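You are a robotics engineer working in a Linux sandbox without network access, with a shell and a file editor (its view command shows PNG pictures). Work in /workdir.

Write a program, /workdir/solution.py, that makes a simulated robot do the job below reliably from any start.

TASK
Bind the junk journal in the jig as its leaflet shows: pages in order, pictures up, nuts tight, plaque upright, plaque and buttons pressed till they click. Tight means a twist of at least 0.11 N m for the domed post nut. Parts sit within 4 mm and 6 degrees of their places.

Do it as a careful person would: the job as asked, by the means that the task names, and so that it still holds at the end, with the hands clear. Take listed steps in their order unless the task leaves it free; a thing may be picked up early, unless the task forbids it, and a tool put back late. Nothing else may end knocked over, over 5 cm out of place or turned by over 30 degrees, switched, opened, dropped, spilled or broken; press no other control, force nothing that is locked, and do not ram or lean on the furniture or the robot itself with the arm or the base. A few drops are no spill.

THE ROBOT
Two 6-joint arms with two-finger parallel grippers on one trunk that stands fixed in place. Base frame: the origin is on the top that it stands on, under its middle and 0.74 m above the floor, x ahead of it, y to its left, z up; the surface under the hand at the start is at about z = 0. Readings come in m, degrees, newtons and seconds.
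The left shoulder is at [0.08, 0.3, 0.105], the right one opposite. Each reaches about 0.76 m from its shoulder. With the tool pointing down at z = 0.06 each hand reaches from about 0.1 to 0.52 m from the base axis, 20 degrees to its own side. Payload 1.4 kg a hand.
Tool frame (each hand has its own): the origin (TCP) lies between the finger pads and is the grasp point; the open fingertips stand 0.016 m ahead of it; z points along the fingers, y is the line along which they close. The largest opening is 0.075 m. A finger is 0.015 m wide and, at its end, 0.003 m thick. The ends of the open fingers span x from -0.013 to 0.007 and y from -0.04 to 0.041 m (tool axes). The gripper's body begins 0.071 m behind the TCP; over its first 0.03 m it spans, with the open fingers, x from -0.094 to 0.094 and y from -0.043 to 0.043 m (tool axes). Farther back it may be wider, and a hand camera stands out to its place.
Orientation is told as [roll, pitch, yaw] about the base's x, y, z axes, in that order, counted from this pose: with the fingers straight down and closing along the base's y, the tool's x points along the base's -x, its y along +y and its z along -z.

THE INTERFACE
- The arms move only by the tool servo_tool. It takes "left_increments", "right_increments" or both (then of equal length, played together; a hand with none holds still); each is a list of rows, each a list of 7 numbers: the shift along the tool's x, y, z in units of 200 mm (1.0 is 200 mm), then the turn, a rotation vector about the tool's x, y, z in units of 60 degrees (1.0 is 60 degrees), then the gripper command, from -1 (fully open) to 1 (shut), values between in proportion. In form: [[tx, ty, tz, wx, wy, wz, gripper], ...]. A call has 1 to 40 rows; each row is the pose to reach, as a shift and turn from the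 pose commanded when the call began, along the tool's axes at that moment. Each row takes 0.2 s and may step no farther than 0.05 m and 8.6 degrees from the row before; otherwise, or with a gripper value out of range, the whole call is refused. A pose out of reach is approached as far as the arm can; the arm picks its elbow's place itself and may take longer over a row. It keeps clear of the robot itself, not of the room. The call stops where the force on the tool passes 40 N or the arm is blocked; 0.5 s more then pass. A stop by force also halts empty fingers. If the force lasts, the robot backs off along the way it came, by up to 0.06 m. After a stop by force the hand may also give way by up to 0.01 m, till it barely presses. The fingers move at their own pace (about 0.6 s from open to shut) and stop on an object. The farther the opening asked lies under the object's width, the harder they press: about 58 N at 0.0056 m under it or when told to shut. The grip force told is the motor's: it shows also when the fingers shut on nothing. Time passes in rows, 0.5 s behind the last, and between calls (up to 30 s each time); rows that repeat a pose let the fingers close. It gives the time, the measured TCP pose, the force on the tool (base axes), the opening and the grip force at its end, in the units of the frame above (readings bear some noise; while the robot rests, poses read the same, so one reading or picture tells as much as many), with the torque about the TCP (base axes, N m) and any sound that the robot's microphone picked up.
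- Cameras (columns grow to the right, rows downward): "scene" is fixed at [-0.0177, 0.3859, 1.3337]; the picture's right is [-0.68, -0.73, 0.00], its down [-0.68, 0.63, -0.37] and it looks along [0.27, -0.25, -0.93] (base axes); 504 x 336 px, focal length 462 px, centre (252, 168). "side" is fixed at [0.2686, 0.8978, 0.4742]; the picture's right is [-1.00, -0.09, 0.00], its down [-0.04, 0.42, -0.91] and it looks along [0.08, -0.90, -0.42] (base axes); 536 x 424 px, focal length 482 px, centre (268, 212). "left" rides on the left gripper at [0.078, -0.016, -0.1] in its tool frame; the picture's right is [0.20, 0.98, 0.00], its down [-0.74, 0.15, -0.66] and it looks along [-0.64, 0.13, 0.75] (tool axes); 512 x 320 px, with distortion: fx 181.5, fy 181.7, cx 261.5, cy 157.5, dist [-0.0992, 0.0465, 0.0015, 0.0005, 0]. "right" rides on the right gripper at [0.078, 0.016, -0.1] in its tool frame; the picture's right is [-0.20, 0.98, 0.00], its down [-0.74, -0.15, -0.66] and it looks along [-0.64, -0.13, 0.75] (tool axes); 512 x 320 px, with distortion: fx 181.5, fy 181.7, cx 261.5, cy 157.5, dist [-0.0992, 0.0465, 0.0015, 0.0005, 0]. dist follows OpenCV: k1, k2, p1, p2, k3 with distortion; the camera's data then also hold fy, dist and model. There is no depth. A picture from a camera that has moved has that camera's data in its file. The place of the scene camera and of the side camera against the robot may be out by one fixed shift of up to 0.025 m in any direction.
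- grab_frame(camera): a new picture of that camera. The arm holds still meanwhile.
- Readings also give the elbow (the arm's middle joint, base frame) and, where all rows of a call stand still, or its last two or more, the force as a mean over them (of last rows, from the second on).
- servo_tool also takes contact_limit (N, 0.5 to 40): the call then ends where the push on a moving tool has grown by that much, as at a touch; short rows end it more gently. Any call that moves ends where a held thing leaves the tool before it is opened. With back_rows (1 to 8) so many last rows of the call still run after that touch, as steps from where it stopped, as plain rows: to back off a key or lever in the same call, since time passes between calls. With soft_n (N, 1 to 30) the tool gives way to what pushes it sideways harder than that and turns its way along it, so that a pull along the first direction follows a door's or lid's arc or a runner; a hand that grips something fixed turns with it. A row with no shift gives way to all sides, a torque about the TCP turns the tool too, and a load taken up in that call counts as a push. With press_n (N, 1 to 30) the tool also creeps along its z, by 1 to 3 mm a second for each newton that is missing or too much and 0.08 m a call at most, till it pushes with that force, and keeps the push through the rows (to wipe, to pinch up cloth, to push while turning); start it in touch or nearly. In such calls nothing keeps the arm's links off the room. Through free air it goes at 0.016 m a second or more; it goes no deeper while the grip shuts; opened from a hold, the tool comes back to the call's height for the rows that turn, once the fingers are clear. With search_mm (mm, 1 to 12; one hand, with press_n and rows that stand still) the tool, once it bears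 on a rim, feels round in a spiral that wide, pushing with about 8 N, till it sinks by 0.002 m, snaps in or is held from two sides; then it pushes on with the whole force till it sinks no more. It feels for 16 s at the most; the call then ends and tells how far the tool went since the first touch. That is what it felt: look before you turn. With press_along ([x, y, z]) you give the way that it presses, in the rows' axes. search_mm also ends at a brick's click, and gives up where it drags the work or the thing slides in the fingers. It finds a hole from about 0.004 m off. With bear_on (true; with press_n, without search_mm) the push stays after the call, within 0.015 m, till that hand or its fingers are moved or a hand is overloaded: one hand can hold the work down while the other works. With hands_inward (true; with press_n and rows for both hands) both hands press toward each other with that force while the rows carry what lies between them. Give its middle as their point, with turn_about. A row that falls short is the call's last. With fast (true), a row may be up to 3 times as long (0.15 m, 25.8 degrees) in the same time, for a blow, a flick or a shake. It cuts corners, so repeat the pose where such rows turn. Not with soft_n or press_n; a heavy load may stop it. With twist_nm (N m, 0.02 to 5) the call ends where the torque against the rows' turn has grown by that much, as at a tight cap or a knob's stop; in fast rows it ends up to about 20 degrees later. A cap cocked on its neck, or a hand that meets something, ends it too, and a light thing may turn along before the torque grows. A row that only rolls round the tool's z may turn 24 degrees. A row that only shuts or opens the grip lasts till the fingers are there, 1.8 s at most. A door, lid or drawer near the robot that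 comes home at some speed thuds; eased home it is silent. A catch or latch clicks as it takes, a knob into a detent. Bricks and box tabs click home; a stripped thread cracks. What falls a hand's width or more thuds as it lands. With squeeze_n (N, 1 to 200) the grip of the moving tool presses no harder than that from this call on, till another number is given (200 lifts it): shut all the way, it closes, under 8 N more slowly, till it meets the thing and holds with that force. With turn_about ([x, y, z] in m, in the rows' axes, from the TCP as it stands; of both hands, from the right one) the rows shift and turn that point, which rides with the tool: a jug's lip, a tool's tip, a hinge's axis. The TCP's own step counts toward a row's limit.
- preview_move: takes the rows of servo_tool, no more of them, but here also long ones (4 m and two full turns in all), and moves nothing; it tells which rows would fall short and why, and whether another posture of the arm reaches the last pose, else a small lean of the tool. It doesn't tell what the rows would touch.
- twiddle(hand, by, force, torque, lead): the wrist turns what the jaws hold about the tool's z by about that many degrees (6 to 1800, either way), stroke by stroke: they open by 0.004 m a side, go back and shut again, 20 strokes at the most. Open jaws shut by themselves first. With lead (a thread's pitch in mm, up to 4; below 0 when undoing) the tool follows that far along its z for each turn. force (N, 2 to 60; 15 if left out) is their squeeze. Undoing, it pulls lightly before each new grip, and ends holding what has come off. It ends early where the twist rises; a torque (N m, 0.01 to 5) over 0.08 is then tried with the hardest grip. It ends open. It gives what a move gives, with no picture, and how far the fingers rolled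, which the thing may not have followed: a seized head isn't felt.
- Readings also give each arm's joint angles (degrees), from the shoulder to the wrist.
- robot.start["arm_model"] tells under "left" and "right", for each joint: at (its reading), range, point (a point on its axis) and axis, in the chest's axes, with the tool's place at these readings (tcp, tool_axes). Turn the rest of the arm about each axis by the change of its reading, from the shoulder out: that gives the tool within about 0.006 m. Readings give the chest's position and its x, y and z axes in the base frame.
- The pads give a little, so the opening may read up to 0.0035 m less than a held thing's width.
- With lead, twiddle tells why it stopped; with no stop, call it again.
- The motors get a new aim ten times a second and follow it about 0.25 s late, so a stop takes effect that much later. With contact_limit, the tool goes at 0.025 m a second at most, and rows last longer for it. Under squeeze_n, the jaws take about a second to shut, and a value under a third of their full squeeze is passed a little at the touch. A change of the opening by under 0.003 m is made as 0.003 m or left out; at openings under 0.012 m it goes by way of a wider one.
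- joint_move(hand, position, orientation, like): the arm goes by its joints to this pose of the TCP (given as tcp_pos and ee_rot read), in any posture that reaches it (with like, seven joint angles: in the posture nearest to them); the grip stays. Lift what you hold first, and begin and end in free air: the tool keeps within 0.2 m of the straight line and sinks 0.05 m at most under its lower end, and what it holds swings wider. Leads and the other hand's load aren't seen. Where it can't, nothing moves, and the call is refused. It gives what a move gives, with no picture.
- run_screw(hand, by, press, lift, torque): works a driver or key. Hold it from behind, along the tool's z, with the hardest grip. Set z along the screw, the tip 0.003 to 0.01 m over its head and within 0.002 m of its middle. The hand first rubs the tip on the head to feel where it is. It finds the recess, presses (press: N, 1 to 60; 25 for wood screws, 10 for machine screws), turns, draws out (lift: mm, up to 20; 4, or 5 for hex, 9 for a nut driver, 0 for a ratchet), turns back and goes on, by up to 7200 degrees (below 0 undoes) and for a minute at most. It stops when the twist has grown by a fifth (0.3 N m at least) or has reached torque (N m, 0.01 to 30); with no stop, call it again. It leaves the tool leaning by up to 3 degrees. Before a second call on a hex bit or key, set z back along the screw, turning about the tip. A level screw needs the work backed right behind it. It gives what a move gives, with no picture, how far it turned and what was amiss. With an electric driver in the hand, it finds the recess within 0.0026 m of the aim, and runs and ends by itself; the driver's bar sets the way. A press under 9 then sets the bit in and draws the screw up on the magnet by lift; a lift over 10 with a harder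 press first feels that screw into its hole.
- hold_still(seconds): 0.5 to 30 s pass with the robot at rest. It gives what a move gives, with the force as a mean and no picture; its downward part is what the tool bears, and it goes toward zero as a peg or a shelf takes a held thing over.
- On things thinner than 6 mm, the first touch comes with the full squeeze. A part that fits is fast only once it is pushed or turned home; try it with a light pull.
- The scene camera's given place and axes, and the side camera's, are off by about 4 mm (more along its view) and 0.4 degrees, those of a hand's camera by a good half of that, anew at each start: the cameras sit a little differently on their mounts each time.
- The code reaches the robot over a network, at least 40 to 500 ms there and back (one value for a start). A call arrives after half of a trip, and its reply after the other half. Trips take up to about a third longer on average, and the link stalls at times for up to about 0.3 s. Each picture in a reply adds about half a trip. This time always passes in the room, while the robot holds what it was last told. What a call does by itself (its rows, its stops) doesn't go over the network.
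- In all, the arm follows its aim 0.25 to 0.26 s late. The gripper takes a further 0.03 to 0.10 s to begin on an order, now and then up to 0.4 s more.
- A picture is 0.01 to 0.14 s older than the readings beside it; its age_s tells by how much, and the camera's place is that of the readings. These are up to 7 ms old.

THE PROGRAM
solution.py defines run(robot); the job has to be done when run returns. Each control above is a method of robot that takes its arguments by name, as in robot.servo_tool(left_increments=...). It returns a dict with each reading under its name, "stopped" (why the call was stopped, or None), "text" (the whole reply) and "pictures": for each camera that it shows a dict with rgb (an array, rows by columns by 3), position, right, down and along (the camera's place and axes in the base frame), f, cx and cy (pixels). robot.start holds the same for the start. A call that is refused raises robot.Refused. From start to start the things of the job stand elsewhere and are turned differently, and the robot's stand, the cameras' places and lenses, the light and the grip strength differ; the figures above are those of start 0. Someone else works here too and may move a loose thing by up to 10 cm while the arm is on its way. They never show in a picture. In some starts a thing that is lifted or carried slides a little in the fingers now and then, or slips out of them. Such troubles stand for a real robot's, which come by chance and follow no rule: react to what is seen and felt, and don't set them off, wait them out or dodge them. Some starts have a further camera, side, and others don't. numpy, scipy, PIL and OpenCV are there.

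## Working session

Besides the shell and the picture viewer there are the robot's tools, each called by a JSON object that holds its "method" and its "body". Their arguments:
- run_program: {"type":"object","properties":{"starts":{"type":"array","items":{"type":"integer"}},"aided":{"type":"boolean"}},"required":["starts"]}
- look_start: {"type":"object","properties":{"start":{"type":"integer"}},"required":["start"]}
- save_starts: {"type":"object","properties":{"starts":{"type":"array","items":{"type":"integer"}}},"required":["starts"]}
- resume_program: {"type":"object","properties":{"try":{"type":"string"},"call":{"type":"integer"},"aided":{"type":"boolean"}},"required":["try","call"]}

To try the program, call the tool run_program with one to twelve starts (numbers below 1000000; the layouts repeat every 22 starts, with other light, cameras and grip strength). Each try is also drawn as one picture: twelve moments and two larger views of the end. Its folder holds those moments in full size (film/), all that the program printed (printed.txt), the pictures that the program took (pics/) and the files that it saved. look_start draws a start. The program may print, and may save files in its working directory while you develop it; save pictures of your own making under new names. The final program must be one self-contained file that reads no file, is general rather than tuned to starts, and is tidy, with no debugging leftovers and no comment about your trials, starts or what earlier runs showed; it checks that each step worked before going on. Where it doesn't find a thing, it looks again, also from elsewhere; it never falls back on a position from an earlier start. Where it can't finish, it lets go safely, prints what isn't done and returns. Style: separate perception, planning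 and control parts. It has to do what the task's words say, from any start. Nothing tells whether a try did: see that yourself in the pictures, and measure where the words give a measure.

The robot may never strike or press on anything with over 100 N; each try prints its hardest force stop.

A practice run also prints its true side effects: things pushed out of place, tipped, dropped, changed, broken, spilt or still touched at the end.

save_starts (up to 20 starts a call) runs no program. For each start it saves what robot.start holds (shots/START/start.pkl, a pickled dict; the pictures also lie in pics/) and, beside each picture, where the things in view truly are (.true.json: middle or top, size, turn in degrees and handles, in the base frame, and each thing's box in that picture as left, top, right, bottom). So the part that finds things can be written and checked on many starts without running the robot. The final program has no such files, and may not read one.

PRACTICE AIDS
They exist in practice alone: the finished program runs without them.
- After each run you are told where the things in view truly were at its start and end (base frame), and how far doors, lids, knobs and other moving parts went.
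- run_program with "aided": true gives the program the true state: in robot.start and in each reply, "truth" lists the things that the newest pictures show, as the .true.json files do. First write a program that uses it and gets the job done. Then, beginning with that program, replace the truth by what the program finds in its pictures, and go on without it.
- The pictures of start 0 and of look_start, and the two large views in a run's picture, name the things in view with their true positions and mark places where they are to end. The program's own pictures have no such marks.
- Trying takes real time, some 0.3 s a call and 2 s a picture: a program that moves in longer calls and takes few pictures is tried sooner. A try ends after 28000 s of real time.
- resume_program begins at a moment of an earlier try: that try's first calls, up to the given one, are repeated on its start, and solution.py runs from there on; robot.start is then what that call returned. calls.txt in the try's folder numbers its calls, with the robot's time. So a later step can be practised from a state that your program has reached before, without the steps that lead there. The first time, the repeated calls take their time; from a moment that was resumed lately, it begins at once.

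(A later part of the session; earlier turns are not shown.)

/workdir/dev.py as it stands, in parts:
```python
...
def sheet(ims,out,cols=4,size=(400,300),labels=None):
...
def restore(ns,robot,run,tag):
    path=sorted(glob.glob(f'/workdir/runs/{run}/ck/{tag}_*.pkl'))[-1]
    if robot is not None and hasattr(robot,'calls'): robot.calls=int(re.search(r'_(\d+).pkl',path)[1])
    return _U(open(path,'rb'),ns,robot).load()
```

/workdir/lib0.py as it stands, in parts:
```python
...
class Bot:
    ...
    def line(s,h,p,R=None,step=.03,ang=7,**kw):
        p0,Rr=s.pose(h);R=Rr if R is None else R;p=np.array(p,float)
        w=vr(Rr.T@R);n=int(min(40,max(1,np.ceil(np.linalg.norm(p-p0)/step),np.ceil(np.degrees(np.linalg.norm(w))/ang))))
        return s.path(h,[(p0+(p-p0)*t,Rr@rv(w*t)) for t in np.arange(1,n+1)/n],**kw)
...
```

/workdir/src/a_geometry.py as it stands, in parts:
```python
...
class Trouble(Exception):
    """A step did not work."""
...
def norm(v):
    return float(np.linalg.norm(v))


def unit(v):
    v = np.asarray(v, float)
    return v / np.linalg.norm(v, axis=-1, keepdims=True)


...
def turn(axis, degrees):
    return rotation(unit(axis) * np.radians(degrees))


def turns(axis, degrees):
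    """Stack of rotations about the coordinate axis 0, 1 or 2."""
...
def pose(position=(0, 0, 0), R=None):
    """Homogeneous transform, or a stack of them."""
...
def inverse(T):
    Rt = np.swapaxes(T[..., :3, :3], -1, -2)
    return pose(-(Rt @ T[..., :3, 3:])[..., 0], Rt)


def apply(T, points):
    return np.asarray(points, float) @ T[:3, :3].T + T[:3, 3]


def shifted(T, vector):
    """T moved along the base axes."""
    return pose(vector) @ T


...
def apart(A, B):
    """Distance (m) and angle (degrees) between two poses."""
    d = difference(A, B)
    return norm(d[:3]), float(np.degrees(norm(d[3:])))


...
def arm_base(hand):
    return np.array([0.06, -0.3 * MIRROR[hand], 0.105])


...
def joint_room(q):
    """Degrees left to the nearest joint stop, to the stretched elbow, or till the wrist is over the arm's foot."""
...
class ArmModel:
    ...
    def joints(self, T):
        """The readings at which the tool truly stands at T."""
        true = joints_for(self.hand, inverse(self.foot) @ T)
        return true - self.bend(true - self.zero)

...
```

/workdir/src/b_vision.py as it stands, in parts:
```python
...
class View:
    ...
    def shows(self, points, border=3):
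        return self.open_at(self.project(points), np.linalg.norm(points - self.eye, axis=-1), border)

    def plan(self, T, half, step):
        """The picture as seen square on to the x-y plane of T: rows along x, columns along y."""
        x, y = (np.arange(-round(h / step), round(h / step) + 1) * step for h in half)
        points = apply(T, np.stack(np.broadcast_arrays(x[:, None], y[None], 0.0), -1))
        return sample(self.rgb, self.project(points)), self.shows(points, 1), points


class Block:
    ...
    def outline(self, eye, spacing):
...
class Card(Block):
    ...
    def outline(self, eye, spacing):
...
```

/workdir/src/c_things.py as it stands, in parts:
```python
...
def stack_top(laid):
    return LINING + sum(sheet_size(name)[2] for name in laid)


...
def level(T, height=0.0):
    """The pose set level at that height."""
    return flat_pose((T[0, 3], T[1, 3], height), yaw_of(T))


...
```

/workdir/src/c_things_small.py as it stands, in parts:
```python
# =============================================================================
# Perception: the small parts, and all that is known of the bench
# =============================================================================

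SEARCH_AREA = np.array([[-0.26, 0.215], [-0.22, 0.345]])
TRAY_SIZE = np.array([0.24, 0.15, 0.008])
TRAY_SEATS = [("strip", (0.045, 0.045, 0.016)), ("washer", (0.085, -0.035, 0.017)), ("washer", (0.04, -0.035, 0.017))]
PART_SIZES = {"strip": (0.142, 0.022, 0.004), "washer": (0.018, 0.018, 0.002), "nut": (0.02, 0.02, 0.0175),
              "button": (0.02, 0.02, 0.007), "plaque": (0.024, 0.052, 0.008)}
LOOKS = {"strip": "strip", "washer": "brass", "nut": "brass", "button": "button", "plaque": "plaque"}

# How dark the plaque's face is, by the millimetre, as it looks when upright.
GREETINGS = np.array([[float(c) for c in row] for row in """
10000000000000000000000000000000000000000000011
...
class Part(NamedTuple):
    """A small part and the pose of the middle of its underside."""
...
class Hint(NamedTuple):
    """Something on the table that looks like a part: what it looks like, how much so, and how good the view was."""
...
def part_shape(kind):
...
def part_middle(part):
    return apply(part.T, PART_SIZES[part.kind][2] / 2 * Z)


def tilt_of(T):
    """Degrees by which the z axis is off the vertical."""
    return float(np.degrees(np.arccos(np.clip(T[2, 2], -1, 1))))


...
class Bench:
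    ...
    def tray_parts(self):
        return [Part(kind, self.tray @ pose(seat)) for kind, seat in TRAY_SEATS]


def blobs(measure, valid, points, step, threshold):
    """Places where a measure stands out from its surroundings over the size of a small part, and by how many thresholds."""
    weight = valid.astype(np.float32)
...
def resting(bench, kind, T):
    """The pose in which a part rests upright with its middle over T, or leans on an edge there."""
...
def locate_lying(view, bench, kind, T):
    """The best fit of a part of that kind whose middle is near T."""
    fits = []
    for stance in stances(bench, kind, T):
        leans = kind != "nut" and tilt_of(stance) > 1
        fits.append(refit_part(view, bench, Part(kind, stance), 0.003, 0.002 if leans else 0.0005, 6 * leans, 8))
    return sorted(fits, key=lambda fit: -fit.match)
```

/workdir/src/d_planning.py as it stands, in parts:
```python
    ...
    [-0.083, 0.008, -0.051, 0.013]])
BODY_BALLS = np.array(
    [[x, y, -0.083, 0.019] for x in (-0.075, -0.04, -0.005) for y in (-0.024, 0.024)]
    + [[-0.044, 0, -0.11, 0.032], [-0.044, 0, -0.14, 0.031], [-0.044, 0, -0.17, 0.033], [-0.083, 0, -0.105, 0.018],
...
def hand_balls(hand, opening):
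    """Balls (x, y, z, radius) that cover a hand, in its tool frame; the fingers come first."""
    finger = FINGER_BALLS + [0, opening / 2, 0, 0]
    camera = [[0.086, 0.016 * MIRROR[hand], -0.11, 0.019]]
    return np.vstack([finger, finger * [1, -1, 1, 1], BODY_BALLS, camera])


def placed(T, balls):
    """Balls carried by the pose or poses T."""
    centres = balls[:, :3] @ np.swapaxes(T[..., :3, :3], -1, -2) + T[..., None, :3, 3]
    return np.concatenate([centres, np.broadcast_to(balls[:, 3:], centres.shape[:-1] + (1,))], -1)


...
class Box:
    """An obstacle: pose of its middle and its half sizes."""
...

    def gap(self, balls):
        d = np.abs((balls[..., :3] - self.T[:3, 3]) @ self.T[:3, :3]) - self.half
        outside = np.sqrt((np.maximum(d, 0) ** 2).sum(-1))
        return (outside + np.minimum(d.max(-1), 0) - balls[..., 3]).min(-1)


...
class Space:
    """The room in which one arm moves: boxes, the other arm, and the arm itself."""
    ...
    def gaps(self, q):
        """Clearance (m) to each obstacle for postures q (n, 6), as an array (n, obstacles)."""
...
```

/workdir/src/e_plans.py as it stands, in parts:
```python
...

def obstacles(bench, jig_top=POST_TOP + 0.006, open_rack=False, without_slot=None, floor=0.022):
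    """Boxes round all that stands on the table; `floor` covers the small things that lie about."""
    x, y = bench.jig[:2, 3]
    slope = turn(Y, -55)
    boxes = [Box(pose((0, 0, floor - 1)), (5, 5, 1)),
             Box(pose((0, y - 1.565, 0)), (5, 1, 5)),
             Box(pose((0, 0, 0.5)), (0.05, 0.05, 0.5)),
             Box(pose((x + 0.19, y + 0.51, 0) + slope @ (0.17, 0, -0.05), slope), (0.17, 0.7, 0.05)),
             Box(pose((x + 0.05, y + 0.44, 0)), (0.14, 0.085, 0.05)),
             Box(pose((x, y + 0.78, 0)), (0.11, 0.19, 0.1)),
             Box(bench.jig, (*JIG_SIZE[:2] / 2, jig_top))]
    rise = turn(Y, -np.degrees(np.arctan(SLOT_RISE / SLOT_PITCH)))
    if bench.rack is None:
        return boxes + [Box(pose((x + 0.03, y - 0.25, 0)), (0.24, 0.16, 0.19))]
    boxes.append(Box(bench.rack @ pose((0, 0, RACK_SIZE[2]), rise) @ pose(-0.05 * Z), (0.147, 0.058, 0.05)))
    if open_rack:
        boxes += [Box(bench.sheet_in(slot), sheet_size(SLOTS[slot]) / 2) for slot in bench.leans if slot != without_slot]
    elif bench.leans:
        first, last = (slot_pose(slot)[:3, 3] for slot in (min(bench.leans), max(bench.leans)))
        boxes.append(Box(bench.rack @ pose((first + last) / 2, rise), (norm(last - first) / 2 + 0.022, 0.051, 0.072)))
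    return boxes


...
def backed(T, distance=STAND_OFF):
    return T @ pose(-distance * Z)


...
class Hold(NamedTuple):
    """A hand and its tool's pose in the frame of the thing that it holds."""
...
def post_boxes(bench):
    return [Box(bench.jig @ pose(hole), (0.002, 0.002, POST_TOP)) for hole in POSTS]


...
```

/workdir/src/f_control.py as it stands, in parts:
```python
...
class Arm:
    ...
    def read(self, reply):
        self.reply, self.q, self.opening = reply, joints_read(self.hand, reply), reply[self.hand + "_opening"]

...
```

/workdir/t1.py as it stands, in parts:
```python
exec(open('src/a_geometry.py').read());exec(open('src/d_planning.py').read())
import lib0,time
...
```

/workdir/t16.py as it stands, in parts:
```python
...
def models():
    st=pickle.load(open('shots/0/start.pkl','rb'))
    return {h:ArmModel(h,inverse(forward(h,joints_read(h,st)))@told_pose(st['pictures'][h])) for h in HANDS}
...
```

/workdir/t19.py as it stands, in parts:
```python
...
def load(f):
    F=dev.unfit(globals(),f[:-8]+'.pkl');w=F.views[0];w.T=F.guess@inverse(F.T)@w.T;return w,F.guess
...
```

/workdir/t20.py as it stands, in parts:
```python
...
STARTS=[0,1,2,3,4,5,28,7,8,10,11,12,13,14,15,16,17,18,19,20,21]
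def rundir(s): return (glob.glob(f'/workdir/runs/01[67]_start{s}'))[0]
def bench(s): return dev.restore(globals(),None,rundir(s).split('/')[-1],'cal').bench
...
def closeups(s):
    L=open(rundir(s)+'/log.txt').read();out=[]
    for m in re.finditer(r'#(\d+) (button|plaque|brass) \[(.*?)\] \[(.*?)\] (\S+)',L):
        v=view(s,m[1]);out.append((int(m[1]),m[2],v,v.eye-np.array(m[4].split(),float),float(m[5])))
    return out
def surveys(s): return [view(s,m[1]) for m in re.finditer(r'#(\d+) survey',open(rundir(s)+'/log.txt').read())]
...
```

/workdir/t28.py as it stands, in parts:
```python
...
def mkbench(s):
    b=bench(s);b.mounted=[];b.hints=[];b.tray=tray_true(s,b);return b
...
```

View /workdir/start0/pics/000_scene.png

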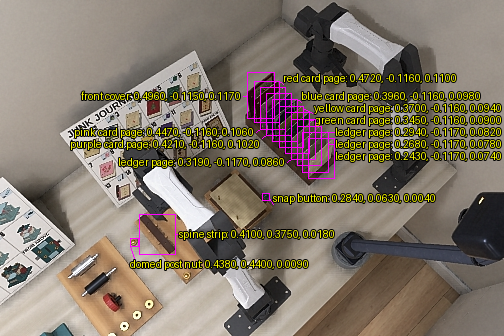

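```bash
cd /workdir; cat t16.py t20.py t28.py t30.py m.py; ls runs | tail -40; ls runs/014_start33/f | tail -8
```

```text
import os;os.environ['OPENBLAS_NUM_THREADS']='1'
import dev,pickle,numpy as np
DEV={};dev.load(globals())
J=pickle.load(open('/tmp/jigs.pkl','rb'))
def models():
    st=pickle.load(open('shots/0/start.pkl','rb'))
    return {h:ArmModel(h,inverse(forward(h,joints_read(h,st)))@told_pose(st['pictures'][h])) for h in HANDS}
M=models()
def bench_of(s):
    j=J[s] if s in J else J[28]
    b=Bench(flat_pose((j[0],j[1],0),0) if np.ndim(j)==1 else level(j))
    P=[t for t in dev.truth(s) if t['name'] in('blue card page',)][0]
    yaw=P['yaw']+90;T=flat_pose(P['centre'],yaw)@pose(-slot_pose(6)[:3,3]);b.rack=level(T);return b
if __name__=='__main__':
  for s in range(22):
    b=bench_of(s);out=[]
    for n in (0,10):
        b.laid=LEAFLET_ORDER[:n];name=LEAFLET_ORDER[n]
        o=sorted((o for h in HANDS for o in lay_options(M[h],b,name)),key=lambda o:-o[0])
        m,h,tilt=o[0];hover=over_posts(b,name,POST_TOP+.005,tilt)@h.T;push=plan_push(M[h.hand],b,hover)
        q=M[h.hand].joints(np.array([over_posts(b,name,POST_TOP+.03,tilt)@h.T,hover,*push]))
        out.append(f"{m:.2f} {h.hand[0]} x{h.T[0,3]:.3f} t{np.round(tilt,0)} room{joint_room(q).round(0)} q{q[1].round(0)}")
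    print(s,b.jig[:2,3].round(3),*out)
import os;os.environ['OPENBLAS_NUM_THREADS']='1'
import sys,re,glob,cv2,numpy as np,dev,pickle
DEV={};dev.load(globals())
STARTS=[0,1,2,3,4,5,28,7,8,10,11,12,13,14,15,16,17,18,19,20,21]
def rundir(s): return (glob.glob(f'/workdir/runs/01[67]_start{s}'))[0]
def bench(s): return dev.restore(globals(),None,rundir(s).split('/')[-1],'cal').bench
def view(s,n): return dev.unfit(globals(),f'{rundir(s)}/f/{int(n):03d}.pkl')
def closeups(s):
    L=open(rundir(s)+'/log.txt').read();out=[]
    for m in re.finditer(r'#(\d+) (button|plaque|brass) \[(.*?)\] \[(.*?)\] (\S+)',L):
        v=view(s,m[1]);out.append((int(m[1]),m[2],v,v.eye-np.array(m[4].split(),float),float(m[5])))
    return out
def surveys(s): return [view(s,m[1]) for m in re.finditer(r'#(\d+) survey',open(rundir(s)+'/log.txt').read())]
def crop(v,p,half,w):
    z=unit(v.eye-p);up=Z if z[2]<.93 else X;y=unit(np.cross(z,up));T=pose(p,np.stack([np.cross(y,z),y,z],1))
    return v.plan(T,(half,half),2*half/w)[0][::-1,::-1,::-1].astype(np.uint8).copy()
if __name__=='__main__':
    ims=[];lab=[]
    for s in map(int,sys.argv[1:]):
        C=closeups(s)[:16]
        for n,k,v,p,st in C: ims.append(crop(v,p,.04 if k=='plaque' else .026,100));lab.append(f'{s}:{n} {st:.2f}')
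        ims+=[None]*(16-len(C));lab+=['']*(16-len(C))
    dev.sheet(ims,'v/a.png',16,(100,100),lab)
from t20 import *
import time
def tray_true(s,b):
    L=[t for t in dev.truth(s) if t['name']=='spine strip'][0];return level(flat_pose(L['centre'],L['yaw']+90)@pose((-.045,-.045,0)))
def mkbench(s):
    b=bench(s);b.mounted=[];b.hints=[];b.tray=tray_true(s,b);return b
if __name__=='__main__':
  out={}
  for s in STARTS:
    b=mkbench(s);V=surveys(s);fits=[Fit([v],tray_shape(),b.tray,freedoms((.004,.004,.001),(0,0,1.5)),b.solids(),TABLE).search(500) for v in V];f=max(fits,key=lambda f:f.support.sum())
    d=difference(b.tray,f.T);b.tray=level(f.T)
    H=[h for v in V for h in spot_parts(v,b)];out[s]=(b.tray,[tuple(h) for h in H]);txt=''
    for look in('brass','button','plaque'):
        keep=[]
        for h in sorted((h for h in H if h.look==look),key=lambda h:-h.strength):
            if all(apart(h.T,k.T)[0]>.022 for k in keep): keep.append(h)
        txt+=f' | {look[:2]} '+' '.join(f'{h.strength:.2f}' for h in keep[:7 if look=='brass' else 4])
    print(s,f'tray {f.match:.2f}',(d[:2]*1e3).round(0),(b.tray-b.jig)[:2,3].round(2),txt)
  pickle.dump(out,open('/tmp/hints.pkl','wb'))
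from t24 import *
from t28 import mkbench
O=pickle.load(open('/tmp/hints.pkl','rb'));R=[];ims=[];lab=[]
for s in STARTS:
    b=mkbench(s);b.tray=O[s][0]
    for _,n,c,v,T in [d for d in data if d[0]==s and d[2]!='x']:
        look={'b':'button','p':'plaque'}.get(c.lower(),'brass')
        H=[h for h in spot_parts(v,b) if h.look==look and norm((h.T-T)[:2,3])<.02]
        if not H: print(s,n,c,'no hint');continue
        h=max(H,key=lambda h:h.strength)
        if look=='brass':
            N=locate_lying(v,b,'nut',h.T);W=locate_lying(v,b,'washer',h.T)[0]
            up=[f for f in N if tilt_of(f.T)<5][0];sd=[f for f in N if tilt_of(f.T)>5]
            R.append((c,s,n,h.strength,up.match,sd[0].match,W.match,*brass_middle(v,Part('washer',W.T))))
            if c=='s': print(s,n,[(round(f.match,2),round(np.degrees(np.arctan2(f.T[1,2],f.T[0,2])))) for f in sd[:5]]);ims.append(dev.draw(sd[0],6,True,8));lab.append(f'{s}:{n}')
        else:
            f=locate_lying(v,b,look,h.T)[0]
            R.append((c,s,n,h.strength,f.match,tilt_of(f.guess),tilt_of(f.T),f.T[2,3]*1e3,read_plaque(v,f.T@pose(.008*Z))[0]*.6 if look=='plaque' else 0,0))
            if c in 'bp': ims.append(dev.draw(f,6,True,8));lab.append(f'{s}:{n} t{tilt_of(f.guess):.0f}>{tilt_of(f.T):.0f} z{f.T[2,3]*1e3:.0f} {f.match:.2f}')
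for c in 'NnswBbPp':
    A=np.array([r[3:] for r in R if r[0]==c]);print(c,len(A));print(np.percentile(A,[0,10,50,90,100],axis=0).round(2))
A=np.array([r[1:] for r in R if r[0] in 'Nn']);print('upright lost',A[A[:,4]>A[:,3]-.03][:,:6].round(2))
dev.sheet(ims,'v/a.png',7,(210,190),lab)
"""m.py RUNDIR cols w n1 n2 ... : montage of numbered debug pictures -> v/a.png ; n may be a-b or n@x0,y0,x1,y1 (fractions*100)"""
import sys,glob,cv2,dev
d=glob.glob(f'/workdir/runs/*{sys.argv[1]}')[-1];cols,w=int(sys.argv[2]),int(sys.argv[3]);ims=[];lab=[]
for a in sys.argv[4:]:
    a,_,c=a.partition('@');r=[int(x) for x in a.split('-')]
    for n in range(r[0],r[-1]+1):
        f=glob.glob(f'{d}/f/{n:03d}_*.jpg')[0];im=cv2.imread(f)
        if c:
            x0,y0,x1,y1=[float(x)/100 for x in c.split(',')];H,W=im.shape[:2];im=im[int(y0*H):int(y1*H),int(x0*W):int(x1*W)]
        ims.append(im);lab.append(f.split('/')[-1][:-4])
dev.sheet(ims,'/workdir/v/a.png',cols,(w,int(w*max(i.shape[0]/i.shape[1] for i in ims))),lab)
011_start1
011_start7
012_start0
012_start1
012_start7
013_start0
013_start1
013_start25
013_start7
014_start0
014_start24
014_start25
014_start26
014_start29
014_start33
014_start35
014_start36
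015_start33
016_start0
016_start1
016_start10
016_start2
016_start28
016_start3
016_start4
016_start5
016_start7
016_start8
016_start9
017_start11
017_start12
017_start13
017_start14
017_start15
017_start16
017_start17
017_start18
017_start19
017_start20
017_start21
135.pkl
135_held_cover.jpg
136.pkl
136_held_cover.jpg
137.pkl
137_held_cover.jpg
138.pkl
138_laid.jpg
```

```bash
cd /workdir; python m.py 014_start33 1 1024 138; cp v/a.png v/b.png; python t20.py 0 2 4 5 17 20
```

```text
(no output)
```

View /workdir/v/b.png

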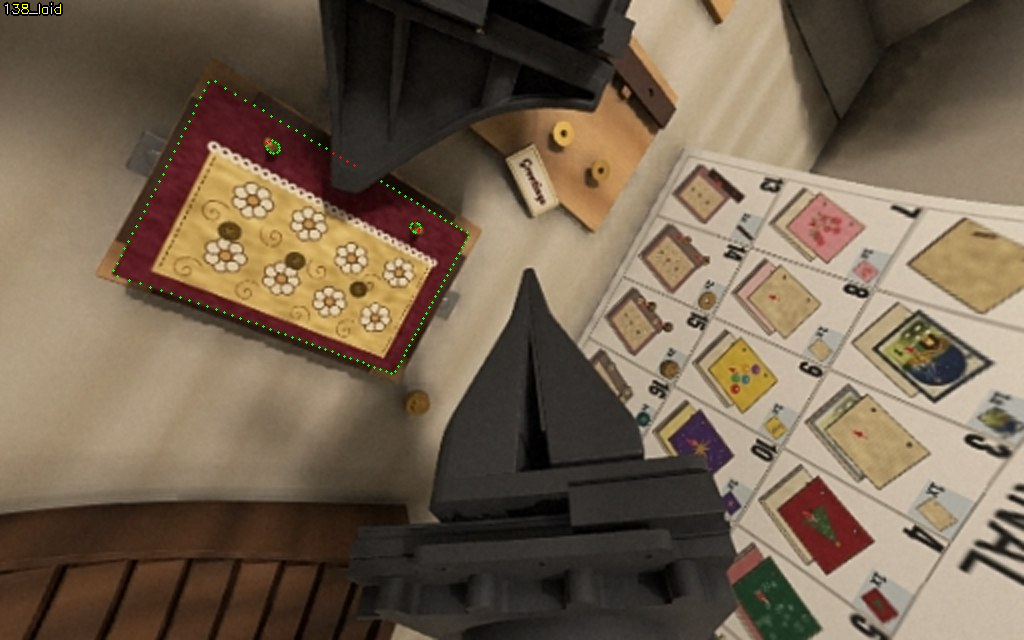

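View /workdir/v/a.png

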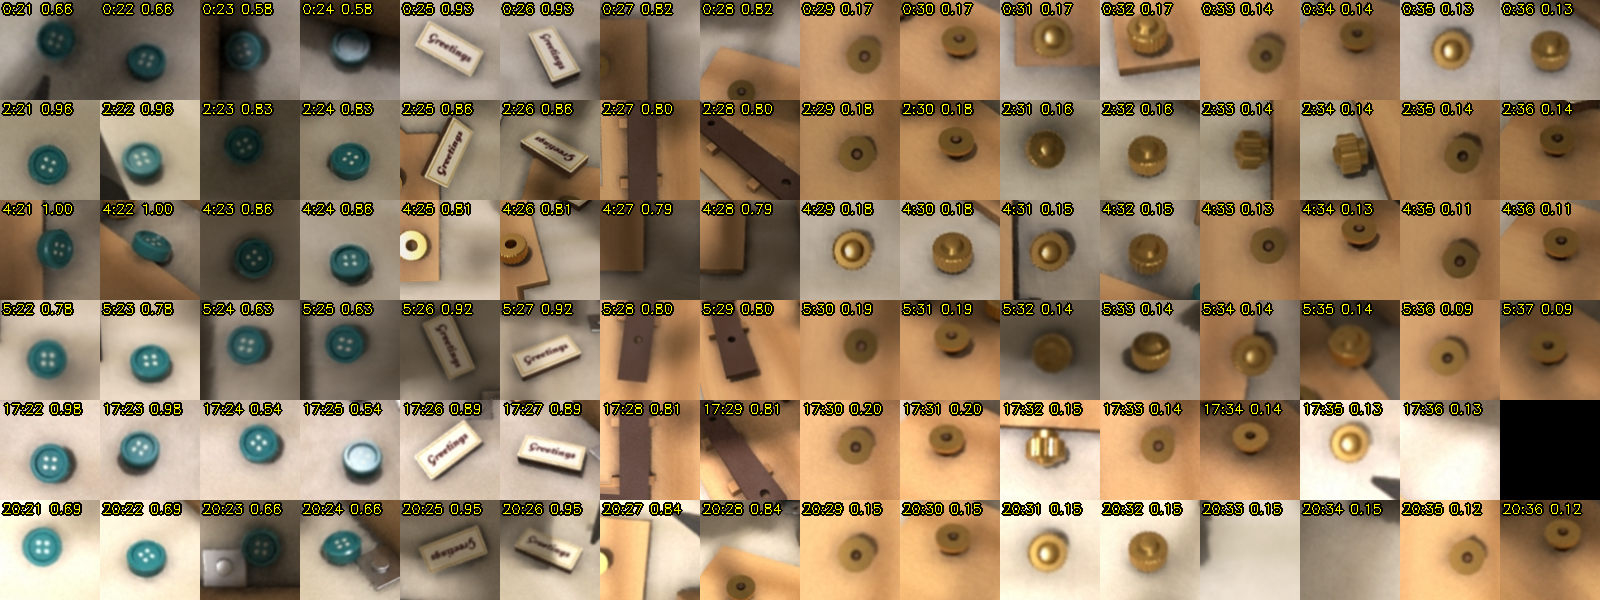

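```bash
cd /workdir; ls /tmp/hints.pkl /tmp/jigs.pkl; cp /tmp/hints.pkl hints_all.pkl; cat t24.py | cut -c1-220; cat > t31.py <<'E'
from t20 import *
from t28 import mkbench
O=pickle.load(open('/tmp/hints.pkl','rb'));ims=[]
for s in (2,17,5,11):
    b=mkbench(s);b.tray=O[s][0];S=b.tray_parts()[0].T
    V=[c[2] for c in closeups(s)]+surveys(s)
    V=[v for v in V if v.shows(apply(S,[[.07,0,0],[-.07,0,0],[0,0,0],[.025,.02,0],[-.025,-.02,0]])).all()]
    V.sort(key=lambda v:norm(v.eye-S[:3,3]))
    for v in V[:2]:
        im=v.plan(S@pose(.004*Z),(.08,.03),.0002)[0].transpose(1,0,2)[...,::-1].astype(np.uint8).copy()
        for k in range(0,801,50): cv2.line(im,(k,0),(k,8),(0,255,0),1)
        for k in range(0,301,50): cv2.line(im,(0,k),(8,k),(0,255,0),1)
        ims.append(im);print(s,apply(inverse(S),v.eye).round(3))
dev.sheet(ims,'v/a.png',2,(700,263))
E
python t31.py
```

```text
/tmp/hints.pkl
/tmp/jigs.pkl
from t20 import *
TEAL,NUTC,CREAM=(25,100,105),(160,115,45),(215,205,185)
data=[]
KIND={0:'BBBBPPxxwwnnwwNN',1:'BBPPxxNNNNwwww',2:'BBBBppxxwwNNssww',3:'BBBBxxxxNNNNwwww',4:'bbBBxxxxNNNNwwww',5:'BBBBPPxxwwNNnnww',28:'BBBPPxxNNNNwwww',7:'BBBPPxxwwNNNN',8:'BBppxxNNNNwwww',10:'BBPPxxNNNN',
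11:'BBBppxxNNNwwww',12:'BBBBPxxwwNNwwNN',13:'bbbbPPxxNNNNwwww',14:'BBBppxxNNNNwwww',15:'BBBPxxNNNwwww',16:'BBBBppxxnnNNwwww',17:'BBBBPPxxwwswwNx',18:'BBBBPPxxNNNNww',19:'BBBBPPxxwwNNNNww',20:'BBBBPPxxwwNNxxww',21:'BBBxpp
for s in STARTS:
    C=closeups(s);H=pickle.load(open(rundir(s)+'/hints.pkl','rb'));assert len(C)==len(KIND[s]),(s,len(C))
    for (n,k,v,p,st),c in zip(C,KIND[s]):
        T=min((h[2] for h in H if h[0]==k),key=lambda T:norm(T[:3,3]-p))
        data.append((s,n,c,v,T))
def nut(d=.02,z0=.004,z1=.0135,dc=.0145,dd=.0115):
    return [Round((0,0,(z0+z1)/2),d,z1-z0,NUTC),Round((0,0,z0/2),dc,z0,NUTC),Round((0,0,z1+.0012),dd*.8,.0024,NUTC)]
def button(d=.021,h=.008): return [Round((0,0,h/2),d,h,TEAL)]
def plaque(l=.052,w=.024,h=.009): return [Block((0,0,h/2),(w,l,h),(75,45,35),CREAM)]
if __name__=='__main__':
  import sys
  for c,f,p0 in (('N',nut,[.02,.004,.0135,.0145]),('B',button,[.021,.008]),('P',plaque,[.052,.024,.009])):
    D=[d for d in data if d[2]==c][:44];F=[]
    for s,n,_,v,T in D:
        G=level(T)
        F.append(Fit([v],f(*p0),G,freedoms((.005,.005,.0007),(0,0,6 if c=='P' else 0)),behind=TABLE).search(500,pixels=2.5))
    def score(p): return np.mean([Fit(F_.views,f(*p),F_.T,freedoms((.001,.001,.0003),(0,0,1 if c=='P' else 0)),behind=TABLE).refine((1.5,1.5),1.5).match for F_ in F])
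    p=np.array(p0);print(c,len(D),'match',np.percentile([x.match for x in F],[0,10,50]).round(2),'z',np.round([np.mean([x.T[2,3] for x in F]),np.std([x.T[2,3] for x in F])],4))
    for it in range(2):
      for i in range(len(p)):
        ds=np.array([-.0008,0,.0008]);sc=[score(p+d*np.eye(len(p))[i]) for d in ds];a=np.polyfit(ds,sc,2);p[i]+=np.clip(-a[1]/2/a[0],-.0012,.0012) if a[0]<0 else ds[np.argmax(sc)]
      print(p*1e3,score(p))
2 [-0.07   0.065  0.12 ]
2 [-0.011  0.155  0.12 ]
17 [0.022 0.178 0.12 ]
17 [-0.017 -0.059  0.243]
5 [-0.054  0.029  0.164]
5 [-0.138  0.014  0.117]
11 [0.005 0.022 0.245]
```

View /workdir/v/a.png

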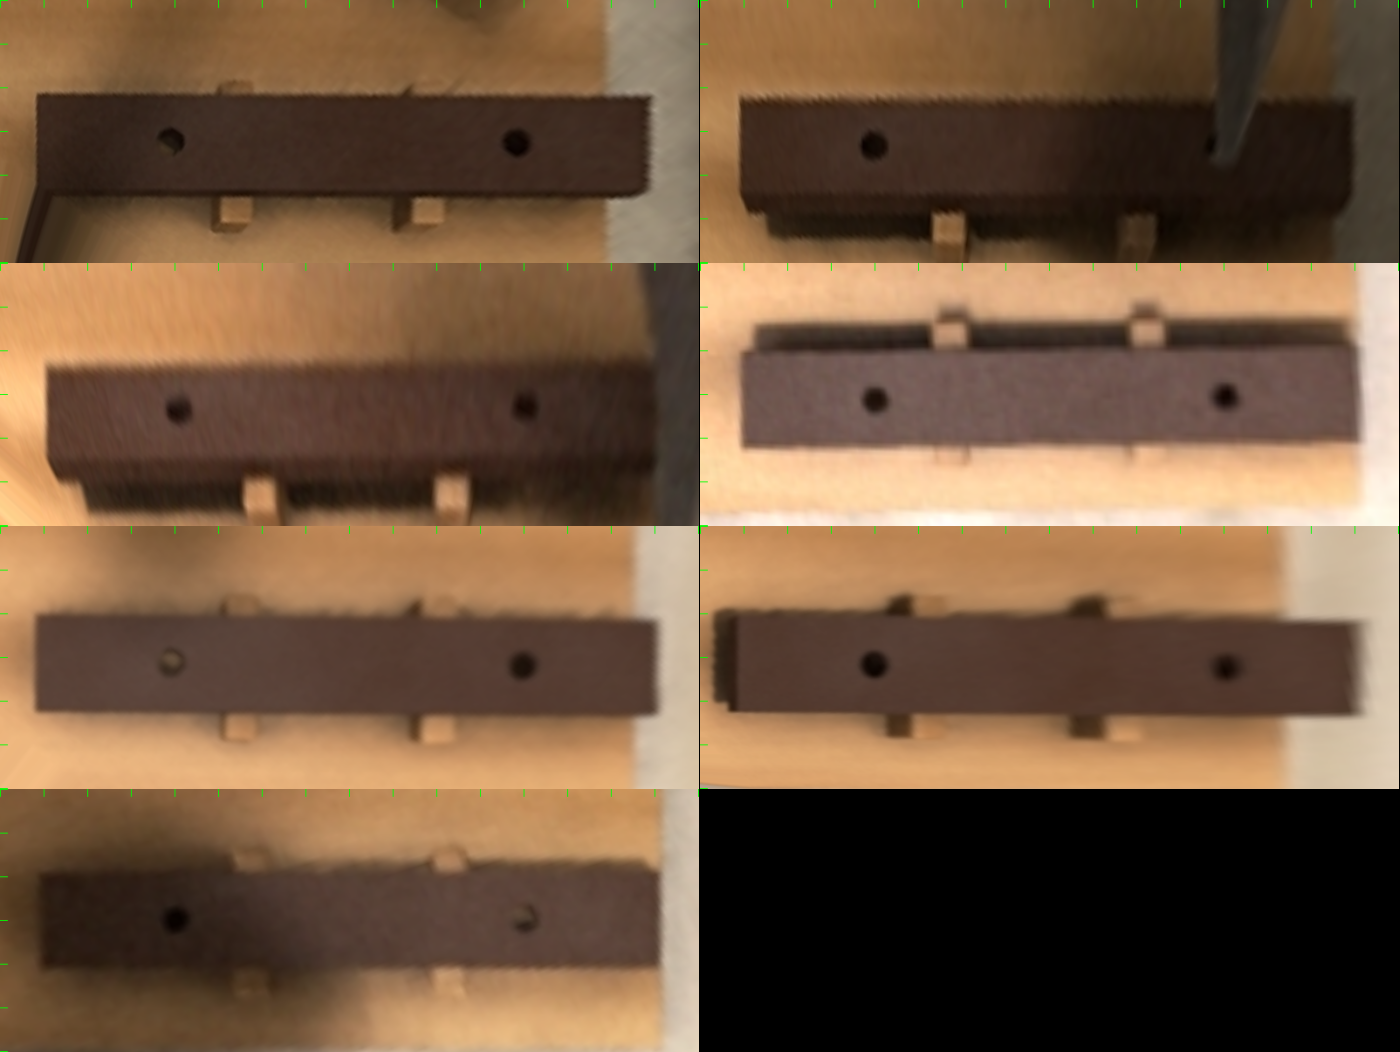

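```bash
cd /workdir; python - <<'E'
import re
p='src/d_planning.py';s=open(p).read()
s=s.replace('''BODY_BALLS = np.array(
''','''TIP_BALLS = np.array([[x, radius, z, radius] for z, radius, back in ((0.0145, 0.0015, -0.0065), (0.008, 0.002, -0.0125),
                                                                     (0.0, 0.0022, -0.019), (-0.009, 0.0025, -0.028))
                      for x in np.linspace(back, 0.007 - radius, 4)])
BODY_BALLS = np.array(
''')
s=s.replace('''def placed(T, balls):''','''def fine_hand_balls(hand, *openings):
    """The same with the fingertips as slender as they are, at each of the openings."""
    fingers = np.vstack([TIP_BALLS + [0, opening / 2, 0, 0] for opening in openings])
    rest = hand_balls(hand, max(openings))
    return np.vstack([fingers, fingers * [1, -1, 1, 1], rest[rest[:, 2] < -0.01]])


def placed(T, balls):''')
s=s.replace('''    def gap(self, balls):
        d =''','''    def gap(self, balls):
        d =''')
open(p,'w').write(s)
p='src/e_plans.py';s=open(p).read()
s=s.replace('''def obstacles(bench, jig_top=POST_TOP + 0.006, open_rack=False, without_slot=None, floor=0.022):
    """Boxes round all that stands on the table; `floor` covers the small things that lie about."""
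    x, y = bench.jig[:2, 3]
''','''def obstacles(bench, jig_top=None, open_rack=False, without_slot=None, floor=0.022, leaflet=0.19):
    """Boxes round all that stands on the table; `floor` covers the small things that lie about."""
    x, y = bench.jig[:2, 3]
    if jig_top is None:
        jig_top = max([POST_TOP + 0.006] + [part.T[2, 3] + PART_SIZES[part.kind][2] for part in bench.mounted])
''').replace('pose((x + 0.19, y + 0.51, 0)','pose((x + leaflet, y + 0.51, 0)')
open(p,'w').write(s)
p='src/e_plans_small.py';s=open(p).read()
s=s.replace('''# =============================================================================


def table_points''','''# =============================================================================

PART_ORDER = [("strip", POSTS.mean(0)), ("washer", POSTS[0]), ("washer", POSTS[1]), ("nut", POSTS[0]), ("nut", POSTS[1]),
              ("plaque", STUDS[0]), ("button", STUDS[1]), ("button", STUDS[2])]
TIP_DEPTHS = {"strip": 0.005, "washer": 0.004, "nut": 0.006, "button": 0.002, "plaque": 0.0025}
FINGER_ROOM = 0.013
APPROACH = 0.05
HOVER = 0.022


def table_points''')
s+='''

def is_round(kind):
    return PART_SIZES[kind][0] == PART_SIZES[kind][1]


def seat_of(bench, kind, spot):
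    """The pose that a part has when it is home over that spot of the jig."""
    below = {"washer": ["strip"], "nut": ["strip", "washer"]}.get(kind, [])
    return bench.jig @ pose(spot + (stack_top(LEAFLET_ORDER) + sum(PART_SIZES[name][2] for name in below)) * Z)


def spins(kind):
    """The turns about its own z that leave a part as it is."""
    return pose(R=turns(2, {"strip": [0, 180], "plaque": [0]}.get(kind, np.arange(0, 360, 15))))


def part_balls(kind, T):
    """Balls that cover a part with the pose T."""
    size = np.array(PART_SIZES[kind])
    long = int(np.argmax(size))
    steps = np.linspace(-1, 1, int(size[long] / 0.02)) * (size[long] / 2 - 0.01) * (not is_round(kind))
    return placed(T, np.array([[*(step * np.eye(3)[long] + size[2] / 2 * Z), 0.012] for step in steps]))


def hint_box(hint):
    half = {"strip": (0.072, 0.012), "plaque": (0.013, 0.027)}.get(hint.look, (0.011, 0.011))
    return Box(level(hint.T), (*half, hint.T[2, 3] + (0.009 if hint.look == "brass" else 0.003)))


def small_obstacles(bench, near, spare=0.002):
    """Boxes round the low things within a hand's reach of a point, widened by `spare`, but for a part that lies there."""
    wider = np.array([spare, spare, 0])
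    boxes = [Box(bench.tray, TRAY_SIZE * [0.5, 0.5, 1] + wider), Box(bench.jig, np.array([0.105, 0.011, 0.004]) + wider),
             Box(bench.jig, (*JIG_SIZE[:2] / 2, stack_top(bench.laid))), *post_boxes(bench)]
    boxes += [Box(pose(arm_base(hand) * [1, 1, 0]), (0.037, 0.1, 0.02)) for hand in HANDS]
    boxes += [Box(part.T, np.array(PART_SIZES[part.kind]) * [0.5, 0.5, 1]) for part in bench.mounted]
    for kind, T in bench.tray_parts():
        if kind == "strip":
            boxes += [Box(level(T) @ pose(side * 0.022 * X), (0.004 + spare, 0.018, T[2, 3])) for side in (-1, 1)]
        elif norm((T[:3, 3] - near)[:2]) > 0.008:
            boxes.append(Box(level(T), (0.009, 0.009, T[2, 3] + 0.002)))
    boxes += [hint_box(hint) for hint in bench.likely_hints() if norm((hint.T[:3, 3] - near)[:2]) > 0.011]
    return [box for box in boxes if box.gap(np.array([[*near, 0.15]])) < 0]


def work_space(model, bench, near, width):
    """The room for a hand that works at a point with a part of that width between its fingers."""
    leaflet = max(0.205, near[0] - bench.jig[0, 3] + 0.025)
    boxes = obstacles(bench, jig_top=0.0, floor=0.0, leaflet=leaflet) + small_obstacles(bench, near)
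    return Space(model, fine_hand_balls(model.hand, width, width + FINGER_ROOM), boxes)


def fitness(space, tools, distance=APPROACH):
    """How well the arm can work at each tool pose, coming from `distance` behind: about 1 is well, below 0 not at all."""
    q = space.model.joints(np.stack([tools, backed(tools, distance / 3), backed(tools, distance)], 1))
    result = np.minimum((np.minimum(joint_room(q), (np.nan_to_num(q[..., 2]) - 25) / 2).min(1) - 2) / 14, 1)
    able = np.flatnonzero(result > 0)
    if len(able):
        gap = space.gaps(q[able, 0]).min(1)
        result[able] = np.where(gap > 0.0005, result[able], -1)
        able = able[gap > 0.0005]
    if len(able):
        gap = space.gaps(q[able, 1:].reshape(-1, 6)).min(1).reshape(-1, 2)
        result[able] = np.minimum(result[able], np.where(gap[:, 0] > 0.0005, 0.3 + gap / [0.01, 0.03], -1).min(1))
    return result


class Grasp(NamedTuple):
    """A hold on a small part, the width between the fingers, and whether the part can go home in this hold."""
    hold: Hold
    width: float
    final: bool


def pinches(part):
    """Ways to pinch a lying part: the tool's poses in its frame, the widths, and how sure each pinch is."""
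    size, up = PART_SIZES[part.kind], part.T[2, :3]
    if is_round(part.kind):
        level_line = unit(np.cross(up, Z)) if tilt_of(part.T) > 1 else X
        lines = [(turn(Z, angle) @ level_line, size[0]) for angle in range(0, 360, 15)]
    else:
        lines = [(side * np.eye(3)[axis], size[axis]) for side in (-1, 1) for axis in (0, 1) if size[axis] < 0.06]
    found = []
    for (across, width), lean, share, aside in itertools.product(lines, range(-30, 46, 15), (1, 0.6, 0.2), (-0.003, 0, 0.003)):
        if abs(across @ up) < (0.2 if is_round(part.kind) else 0.45) and lean * aside >= 0:
            along = turn(across, -lean) @ unit(across * (across @ up) - up)
            R = np.stack([np.cross(across, along), across, along], 1)
            tip = size[2] / 2 * Z + R @ (aside, 0, share * TIP_DEPTHS[part.kind])
            found.append((pose(tip - FINGER_REACH * along, R), width, share - 40 * abs(aside) - 5 * width - abs(across @ up)))
    return (np.array(column) for column in zip(*found))


def seat_options(model, bench, kind, seat, hold, width):
    """For each way round that the part may go on: its pose at home, and how well the arm gets it there."""
    seats = seat @ spins(kind)
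    tools = shifted(seats, 0.004 * Z) @ hold
    merits = fitness(work_space(model, bench, seat[:3, 3], width), tools, POST_TOP + HOVER - seat[2, 3])
    return seats, merits


def plan_grasp(models, bench, part, seat, shun=()):
    """The best grasp of a lying part: one in which it can go home, or else one to set it down better with."""
    holds, widths, sureness = pinches(part)
    tools, options = part.T @ holds, []
    square = (holds[:, 2, 2] < -0.999) & (tilt_of(part.T) < 3) & ((part.kind != "nut") | (np.abs(holds[:, :2, 3]).max(1) < 1e-4))
    for hand, width in itertools.product(HANDS, set(widths)):
        these = np.flatnonzero(widths == width)
        merits = fitness(work_space(models[hand], bench, part_middle(part), width), tools[these])
        for k, merit in zip(these[merits > 0], merits[merits > 0]):
            worn = sum(old.hand == hand and apart(old.T, holds[k])[1] < 40 for old in shun)
            options.append((min(merit, 0.8) + sureness[k] - 0.7 * worn, Grasp(Hold(hand, holds[k]), width, bool(square[k]))))
    best, most, homes = None, -np.inf, {}
    for merit, grasp in sorted(options, key=lambda option: -option[0]):
        if grasp.final and merit + 1.8 > most:
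            hand, T = grasp.hold
            key = (hand, is_round(part.kind) or T.round(2).tobytes())
            if key not in homes:
                homes[key] = seat_options(models[hand], bench, part.kind, seat, T, grasp.width)[1].max()
            if homes[key] > 0.15 and merit + 1 + min(homes[key], 0.8) > most:
                best, most = grasp, merit + 1 + min(homes[key], 0.8)
        merit -= max(np.degrees(np.arccos(-grasp.hold.T[2, 2])) - 15, 0) / 25
        if merit > most:
            best, most = grasp._replace(final=False), merit
    if best is None:
        raise Trouble(f"no hand can take the {part.kind} where it lies")
    return best


def free_spots(bench, kind):
    """Places on the table with room for a part, and how much room beyond it."""
    points = table_points(bench) * [1, 1, 0]
    points = points[points[:, 0] < bench.jig[0, 3] + 0.16]
    boxes = obstacles(bench)[1:] + small_obstacles(bench, bench.jig[:3, 3], reach=1.0)
    room = np.min([box.gap(np.c_[points, np.zeros(len(points))][:, None]) for box in boxes], 0) - max(PART_SIZES[kind]) / 2
    return points[room > min(0.012, room.max() - 0.005)], room[room > min(0.012, room.max() - 0.005)]


def plan_set_down(models, bench, kind, grasp, seat, near):
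    """The pose at which to let a held part go on the table, so that it stands upright where it can be taken square."""
    hand, hold = grasp.hold
    spots, room = free_spots(bench, kind)
    square = pose(PART_SIZES[kind][2] * Z, TOOL_DOWN)
    takers = [h for h in HANDS if fitness(Space(models[h], NO_TIPS, []), seat @ spins("nut") @ square).max() > 0.15] or [hand]
    reach = np.min([np.abs(np.linalg.norm(spots[:, :2] - arm_base(h)[:2], axis=1) - 0.28) for h in takers], 0)
    worth = 20 * np.minimum(room, 0.035) - 4 * reach - np.linalg.norm(spots - near * [1, 1, 0], axis=1)
    middle, across = PART_SIZES[kind][2] / 2 * Z, hold[:3, 1]
    attitudes = np.array([turn(Z, yaw) @ turn(across, tip) for yaw in range(0, 360, 15) for tip in range(-25, 26, 5)])
    corners = part_outline(kind) - middle
    best, most = None, -np.inf
    for k in np.argsort(-worth)[:240:12]:
        space = work_space(models[hand], bench, spots[k], grasp.width)
        parts = pose(spots[k] - (attitudes @ corners.T)[:, 2].min(1)[:, None] * Z, attitudes) @ pose(-middle)
        drop = np.maximum(0.001 - Box(pose(-Z), (9, 9, 1)).gap(placed(parts @ hold, space.carried)), 0)
        parts = pose(drop[:, None] * Z) @ parts
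        merits = fitness(space, parts @ hold)
        merits = np.where(merits > 0, np.minimum(merits, 0.6) + worth[k] - 100 * drop - np.arccos(np.minimum(parts[:, 2, 2], 1)) * 3, -np.inf)
        if merits.max() > most:
            best, most = parts[np.argmax(merits)], merits.max()
    if best is None:
        raise Trouble(f"no place to set the {kind} down")
    return best
'''
s=s.replace("def small_obstacles(bench, near, spare=0.002):","def small_obstacles(bench, near, reach=0.15, spare=0.002):").replace("np.array([[*near, 0.15]])","np.array([[*near, reach]])")
s=s.replace("fitness(Space(models[h], NO_TIPS, []), seat @ spins(\"nut\") @ square)","fitness(Space(models[h], hand_balls(h, 0), []), seat @ spins(\"nut\") @ square)")
s=s.replace('''def hint_box(hint):''','''def part_outline(kind):
    """Points on the edges of a part, among them those that it can stand on."""
    return np.vstack([apply(solid.T, points) for solid in part_shape(kind) for points in solid.outline(np.array([9, 9, -9]), 0.001)[0]])


def hint_box(hint):''')
open(p,'w').write(s)
p='src/c_things_small.py';s=open(p).read()
s=s.replace('''        return [Part(kind, self.tray @ pose(seat)) for kind, seat in TRAY_SEATS]
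''','''        return [Part(kind, self.tray @ pose(seat)) for kind, seat in TRAY_SEATS]

    def likely_hints(self):
        return [hint for hint in self.hints if hint.strength > SURE_HINT[hint.look]]
''').replace('''
# How dark the plaque''','''SURE_HINT = {"strip": 1.0, "brass": 1.45, "button": 1.4, "plaque": 1.18}

# How dark the plaque''')
open(p,'w').write(s)
E
cat > t32.py <<'E'
from t24 import *
from t28 import mkbench
import time
O=pickle.load(open('hints_all.pkl','rb'))
def setup(s):
    pl=dev.restore(globals(),None,rundir(s).split('/')[-1],'cal');b=pl.bench;b.mounted=[];b.tray=O[s][0];b.laid=list(LEAFLET_ORDER);b.leans={};b.hints=[]
    for h in sorted((Hint(*h) for h in O[s][1]),key=lambda h:-h.strength):
        if all(apart(h.T,k.T)[0]>.015 for k in b.hints if k.look==h.look): b.hints.append(h)
    return pl,b
def parts_of(s,b):
    P=list(b.tray_parts())
    for look,kind,n in(('brass','nut',2),('plaque','plaque',1),('button','button',2)):
        H=[h for h in b.hints if h.look==look and all(norm((h.T-p.T)[:2,3])>.01 for p in b.tray_parts())][:n]
        for h in H:
            T=resting(b,kind,h.T)
            for d in data:
                if d[0]==s and d[2]=='s' and norm((d[4]-h.T)[:2,3])<.015: T=[f for f in locate_lying(d[3],b,'nut',h.T) if tilt_of(f.T)>5][0].T;break
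            P.append(Part(kind,T))
    return P
if __name__=='__main__':
  for s in ([int(a) for a in sys.argv[1:]] or STARTS):
    pl,b=setup(s);M=pl.rig.models;txt=[];t0=time.time()
    for part,(kind,spot) in zip(parts_of(s,b),PART_ORDER):
        assert kind==part.kind
        seat=seat_of(b,kind,spot);t=f'{kind[0]}:'
        for it in range(4):
            try: g=plan_grasp(M,b,part,seat)
            except Trouble: t+=f'NOGRASP{(part.T-b.jig)[:2,3].round(2)}';break
            tool=part.T@g.hold.T;tip=apply(g.hold.T,.016*Z)
            b.hints=[h for h in b.hints if norm(h.T[:2,3]-part_middle(part)[:2])>.011]
            if g.final: t+=f'{g.hold.hand[0]}{tip[2]*1e3:.0f}'+(f'a{norm(tip[:2])*1e3:.0f}' if norm(tip[:2])>1e-4 else '')+('W' if g.width>.04 else '')+f'({seat_options(M[g.hold.hand],b,kind,seat,g.hold.T,g.width)[1].max():.1f})';break
            t+=f'[t{tilt_of(part.T):.0f} {g.hold.hand[0]} lean{np.degrees(np.arcsin(tool[2,0])):.0f} z{tip[2]*1e3:.0f}'
            try: T=plan_set_down(M,b,kind,g,seat,part.T[:3,3])
            except Trouble: t+='NODOWN';break
            t+=f'>t{tilt_of(T):.0f} z{T[2,3]*1e3:.0f} {(T-b.jig)[:2,3].round(2)}]';part=Part(kind,level(T))
        b.mounted.append(Part(kind,seat));txt.append(t)
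    print(s,*txt,f'{time.time()-t0:.0f}s')
E
python t32.py 0 2 17 7 2>&1 | tail -20
```

```text
Traceback (most recent call last):
  File "/workdir/t32.py", line 27, in <module>
    try: g=plan_grasp(M,b,part,seat)
           ~~~~~~~~~~^^^^^^^^^^^^^^^
  File "/workdir/src/e_plans_small.py", line 149, in plan_grasp
    merits = fitness(work_space(models[hand], bench, part_middle(part), width), tools[these])
  File "/workdir/src/e_plans_small.py", line 105, in fitness
    result[able] = np.minimum(result[able], np.where(gap[:, 0] > 0.0005, 0.3 + gap / [0.01, 0.03], -1).min(1))
                                            ~~~~~~~~^^^^^^^^^^^^^^^^^^^^^^^^^^^^^^^^^^^^^^^^^^^^^^^^^^
ValueError: operands could not be broadcast together with shapes (420,) (420,2) () 
```

```bash
cd /workdir; python - <<'E'
p='src/e_plans_small.py';s=open(p).read()
s=s.replace("np.where(gap[:, 0] > 0.0005, 0.3 + gap / [0.01, 0.03], -1).min(1))","np.where(gap > 0.0005, 0.3 + gap / [0.02, 0.03], -1).min(1))")
open(p,'w').write(s)
E
python t32.py 0 2 17 7 2>&1 | tail -20
```

```text
0 s:NOGRASP[0.09 0.24] w:l-3(0.7) w:l-3(0.7) n:l3(0.8) n:l3(0.8) p:l2(0.6) b:l2(0.8) b:l2(0.8) 2s
2 s:l-3(0.6) w:l-3(0.7) w:l-3(0.6) n:l3(0.6) n:[t90 l lean0 z9>t25 z39 [-0.03  0.31]]l3(0.5) p:[t16 l lean0 z2>t0 z0 [-0.13 -0.11]]l2(0.3) b:l2(0.6) b:l2(0.6) 4s
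17 s:NOGRASP[0.04 0.21] w:l-3(0.7) w:l-3(0.7) n:NOGRASP[-0.13  0.18] n:l3(0.9) p:[t0 l lean0 z2>t0 z0 [-0.19 -0.11]][t0 l lean0 z2>t0 z0 [-0.19 -0.11]][t0 l lean0 z2>t0 z0 [-0.19 -0.11]][t0 l lean0 z2>t0 z0 [-0.19 -0.11]] b:l2(0.9) b:l2(0.9) 7s
7 s:r-3(0.9) w:r-3(0.7) w:r-3(0.7) n:r3(0.9) n:r3(0.9) p:r2(1.0) b:r2(1.0) b:r2(1.0) 2s
```

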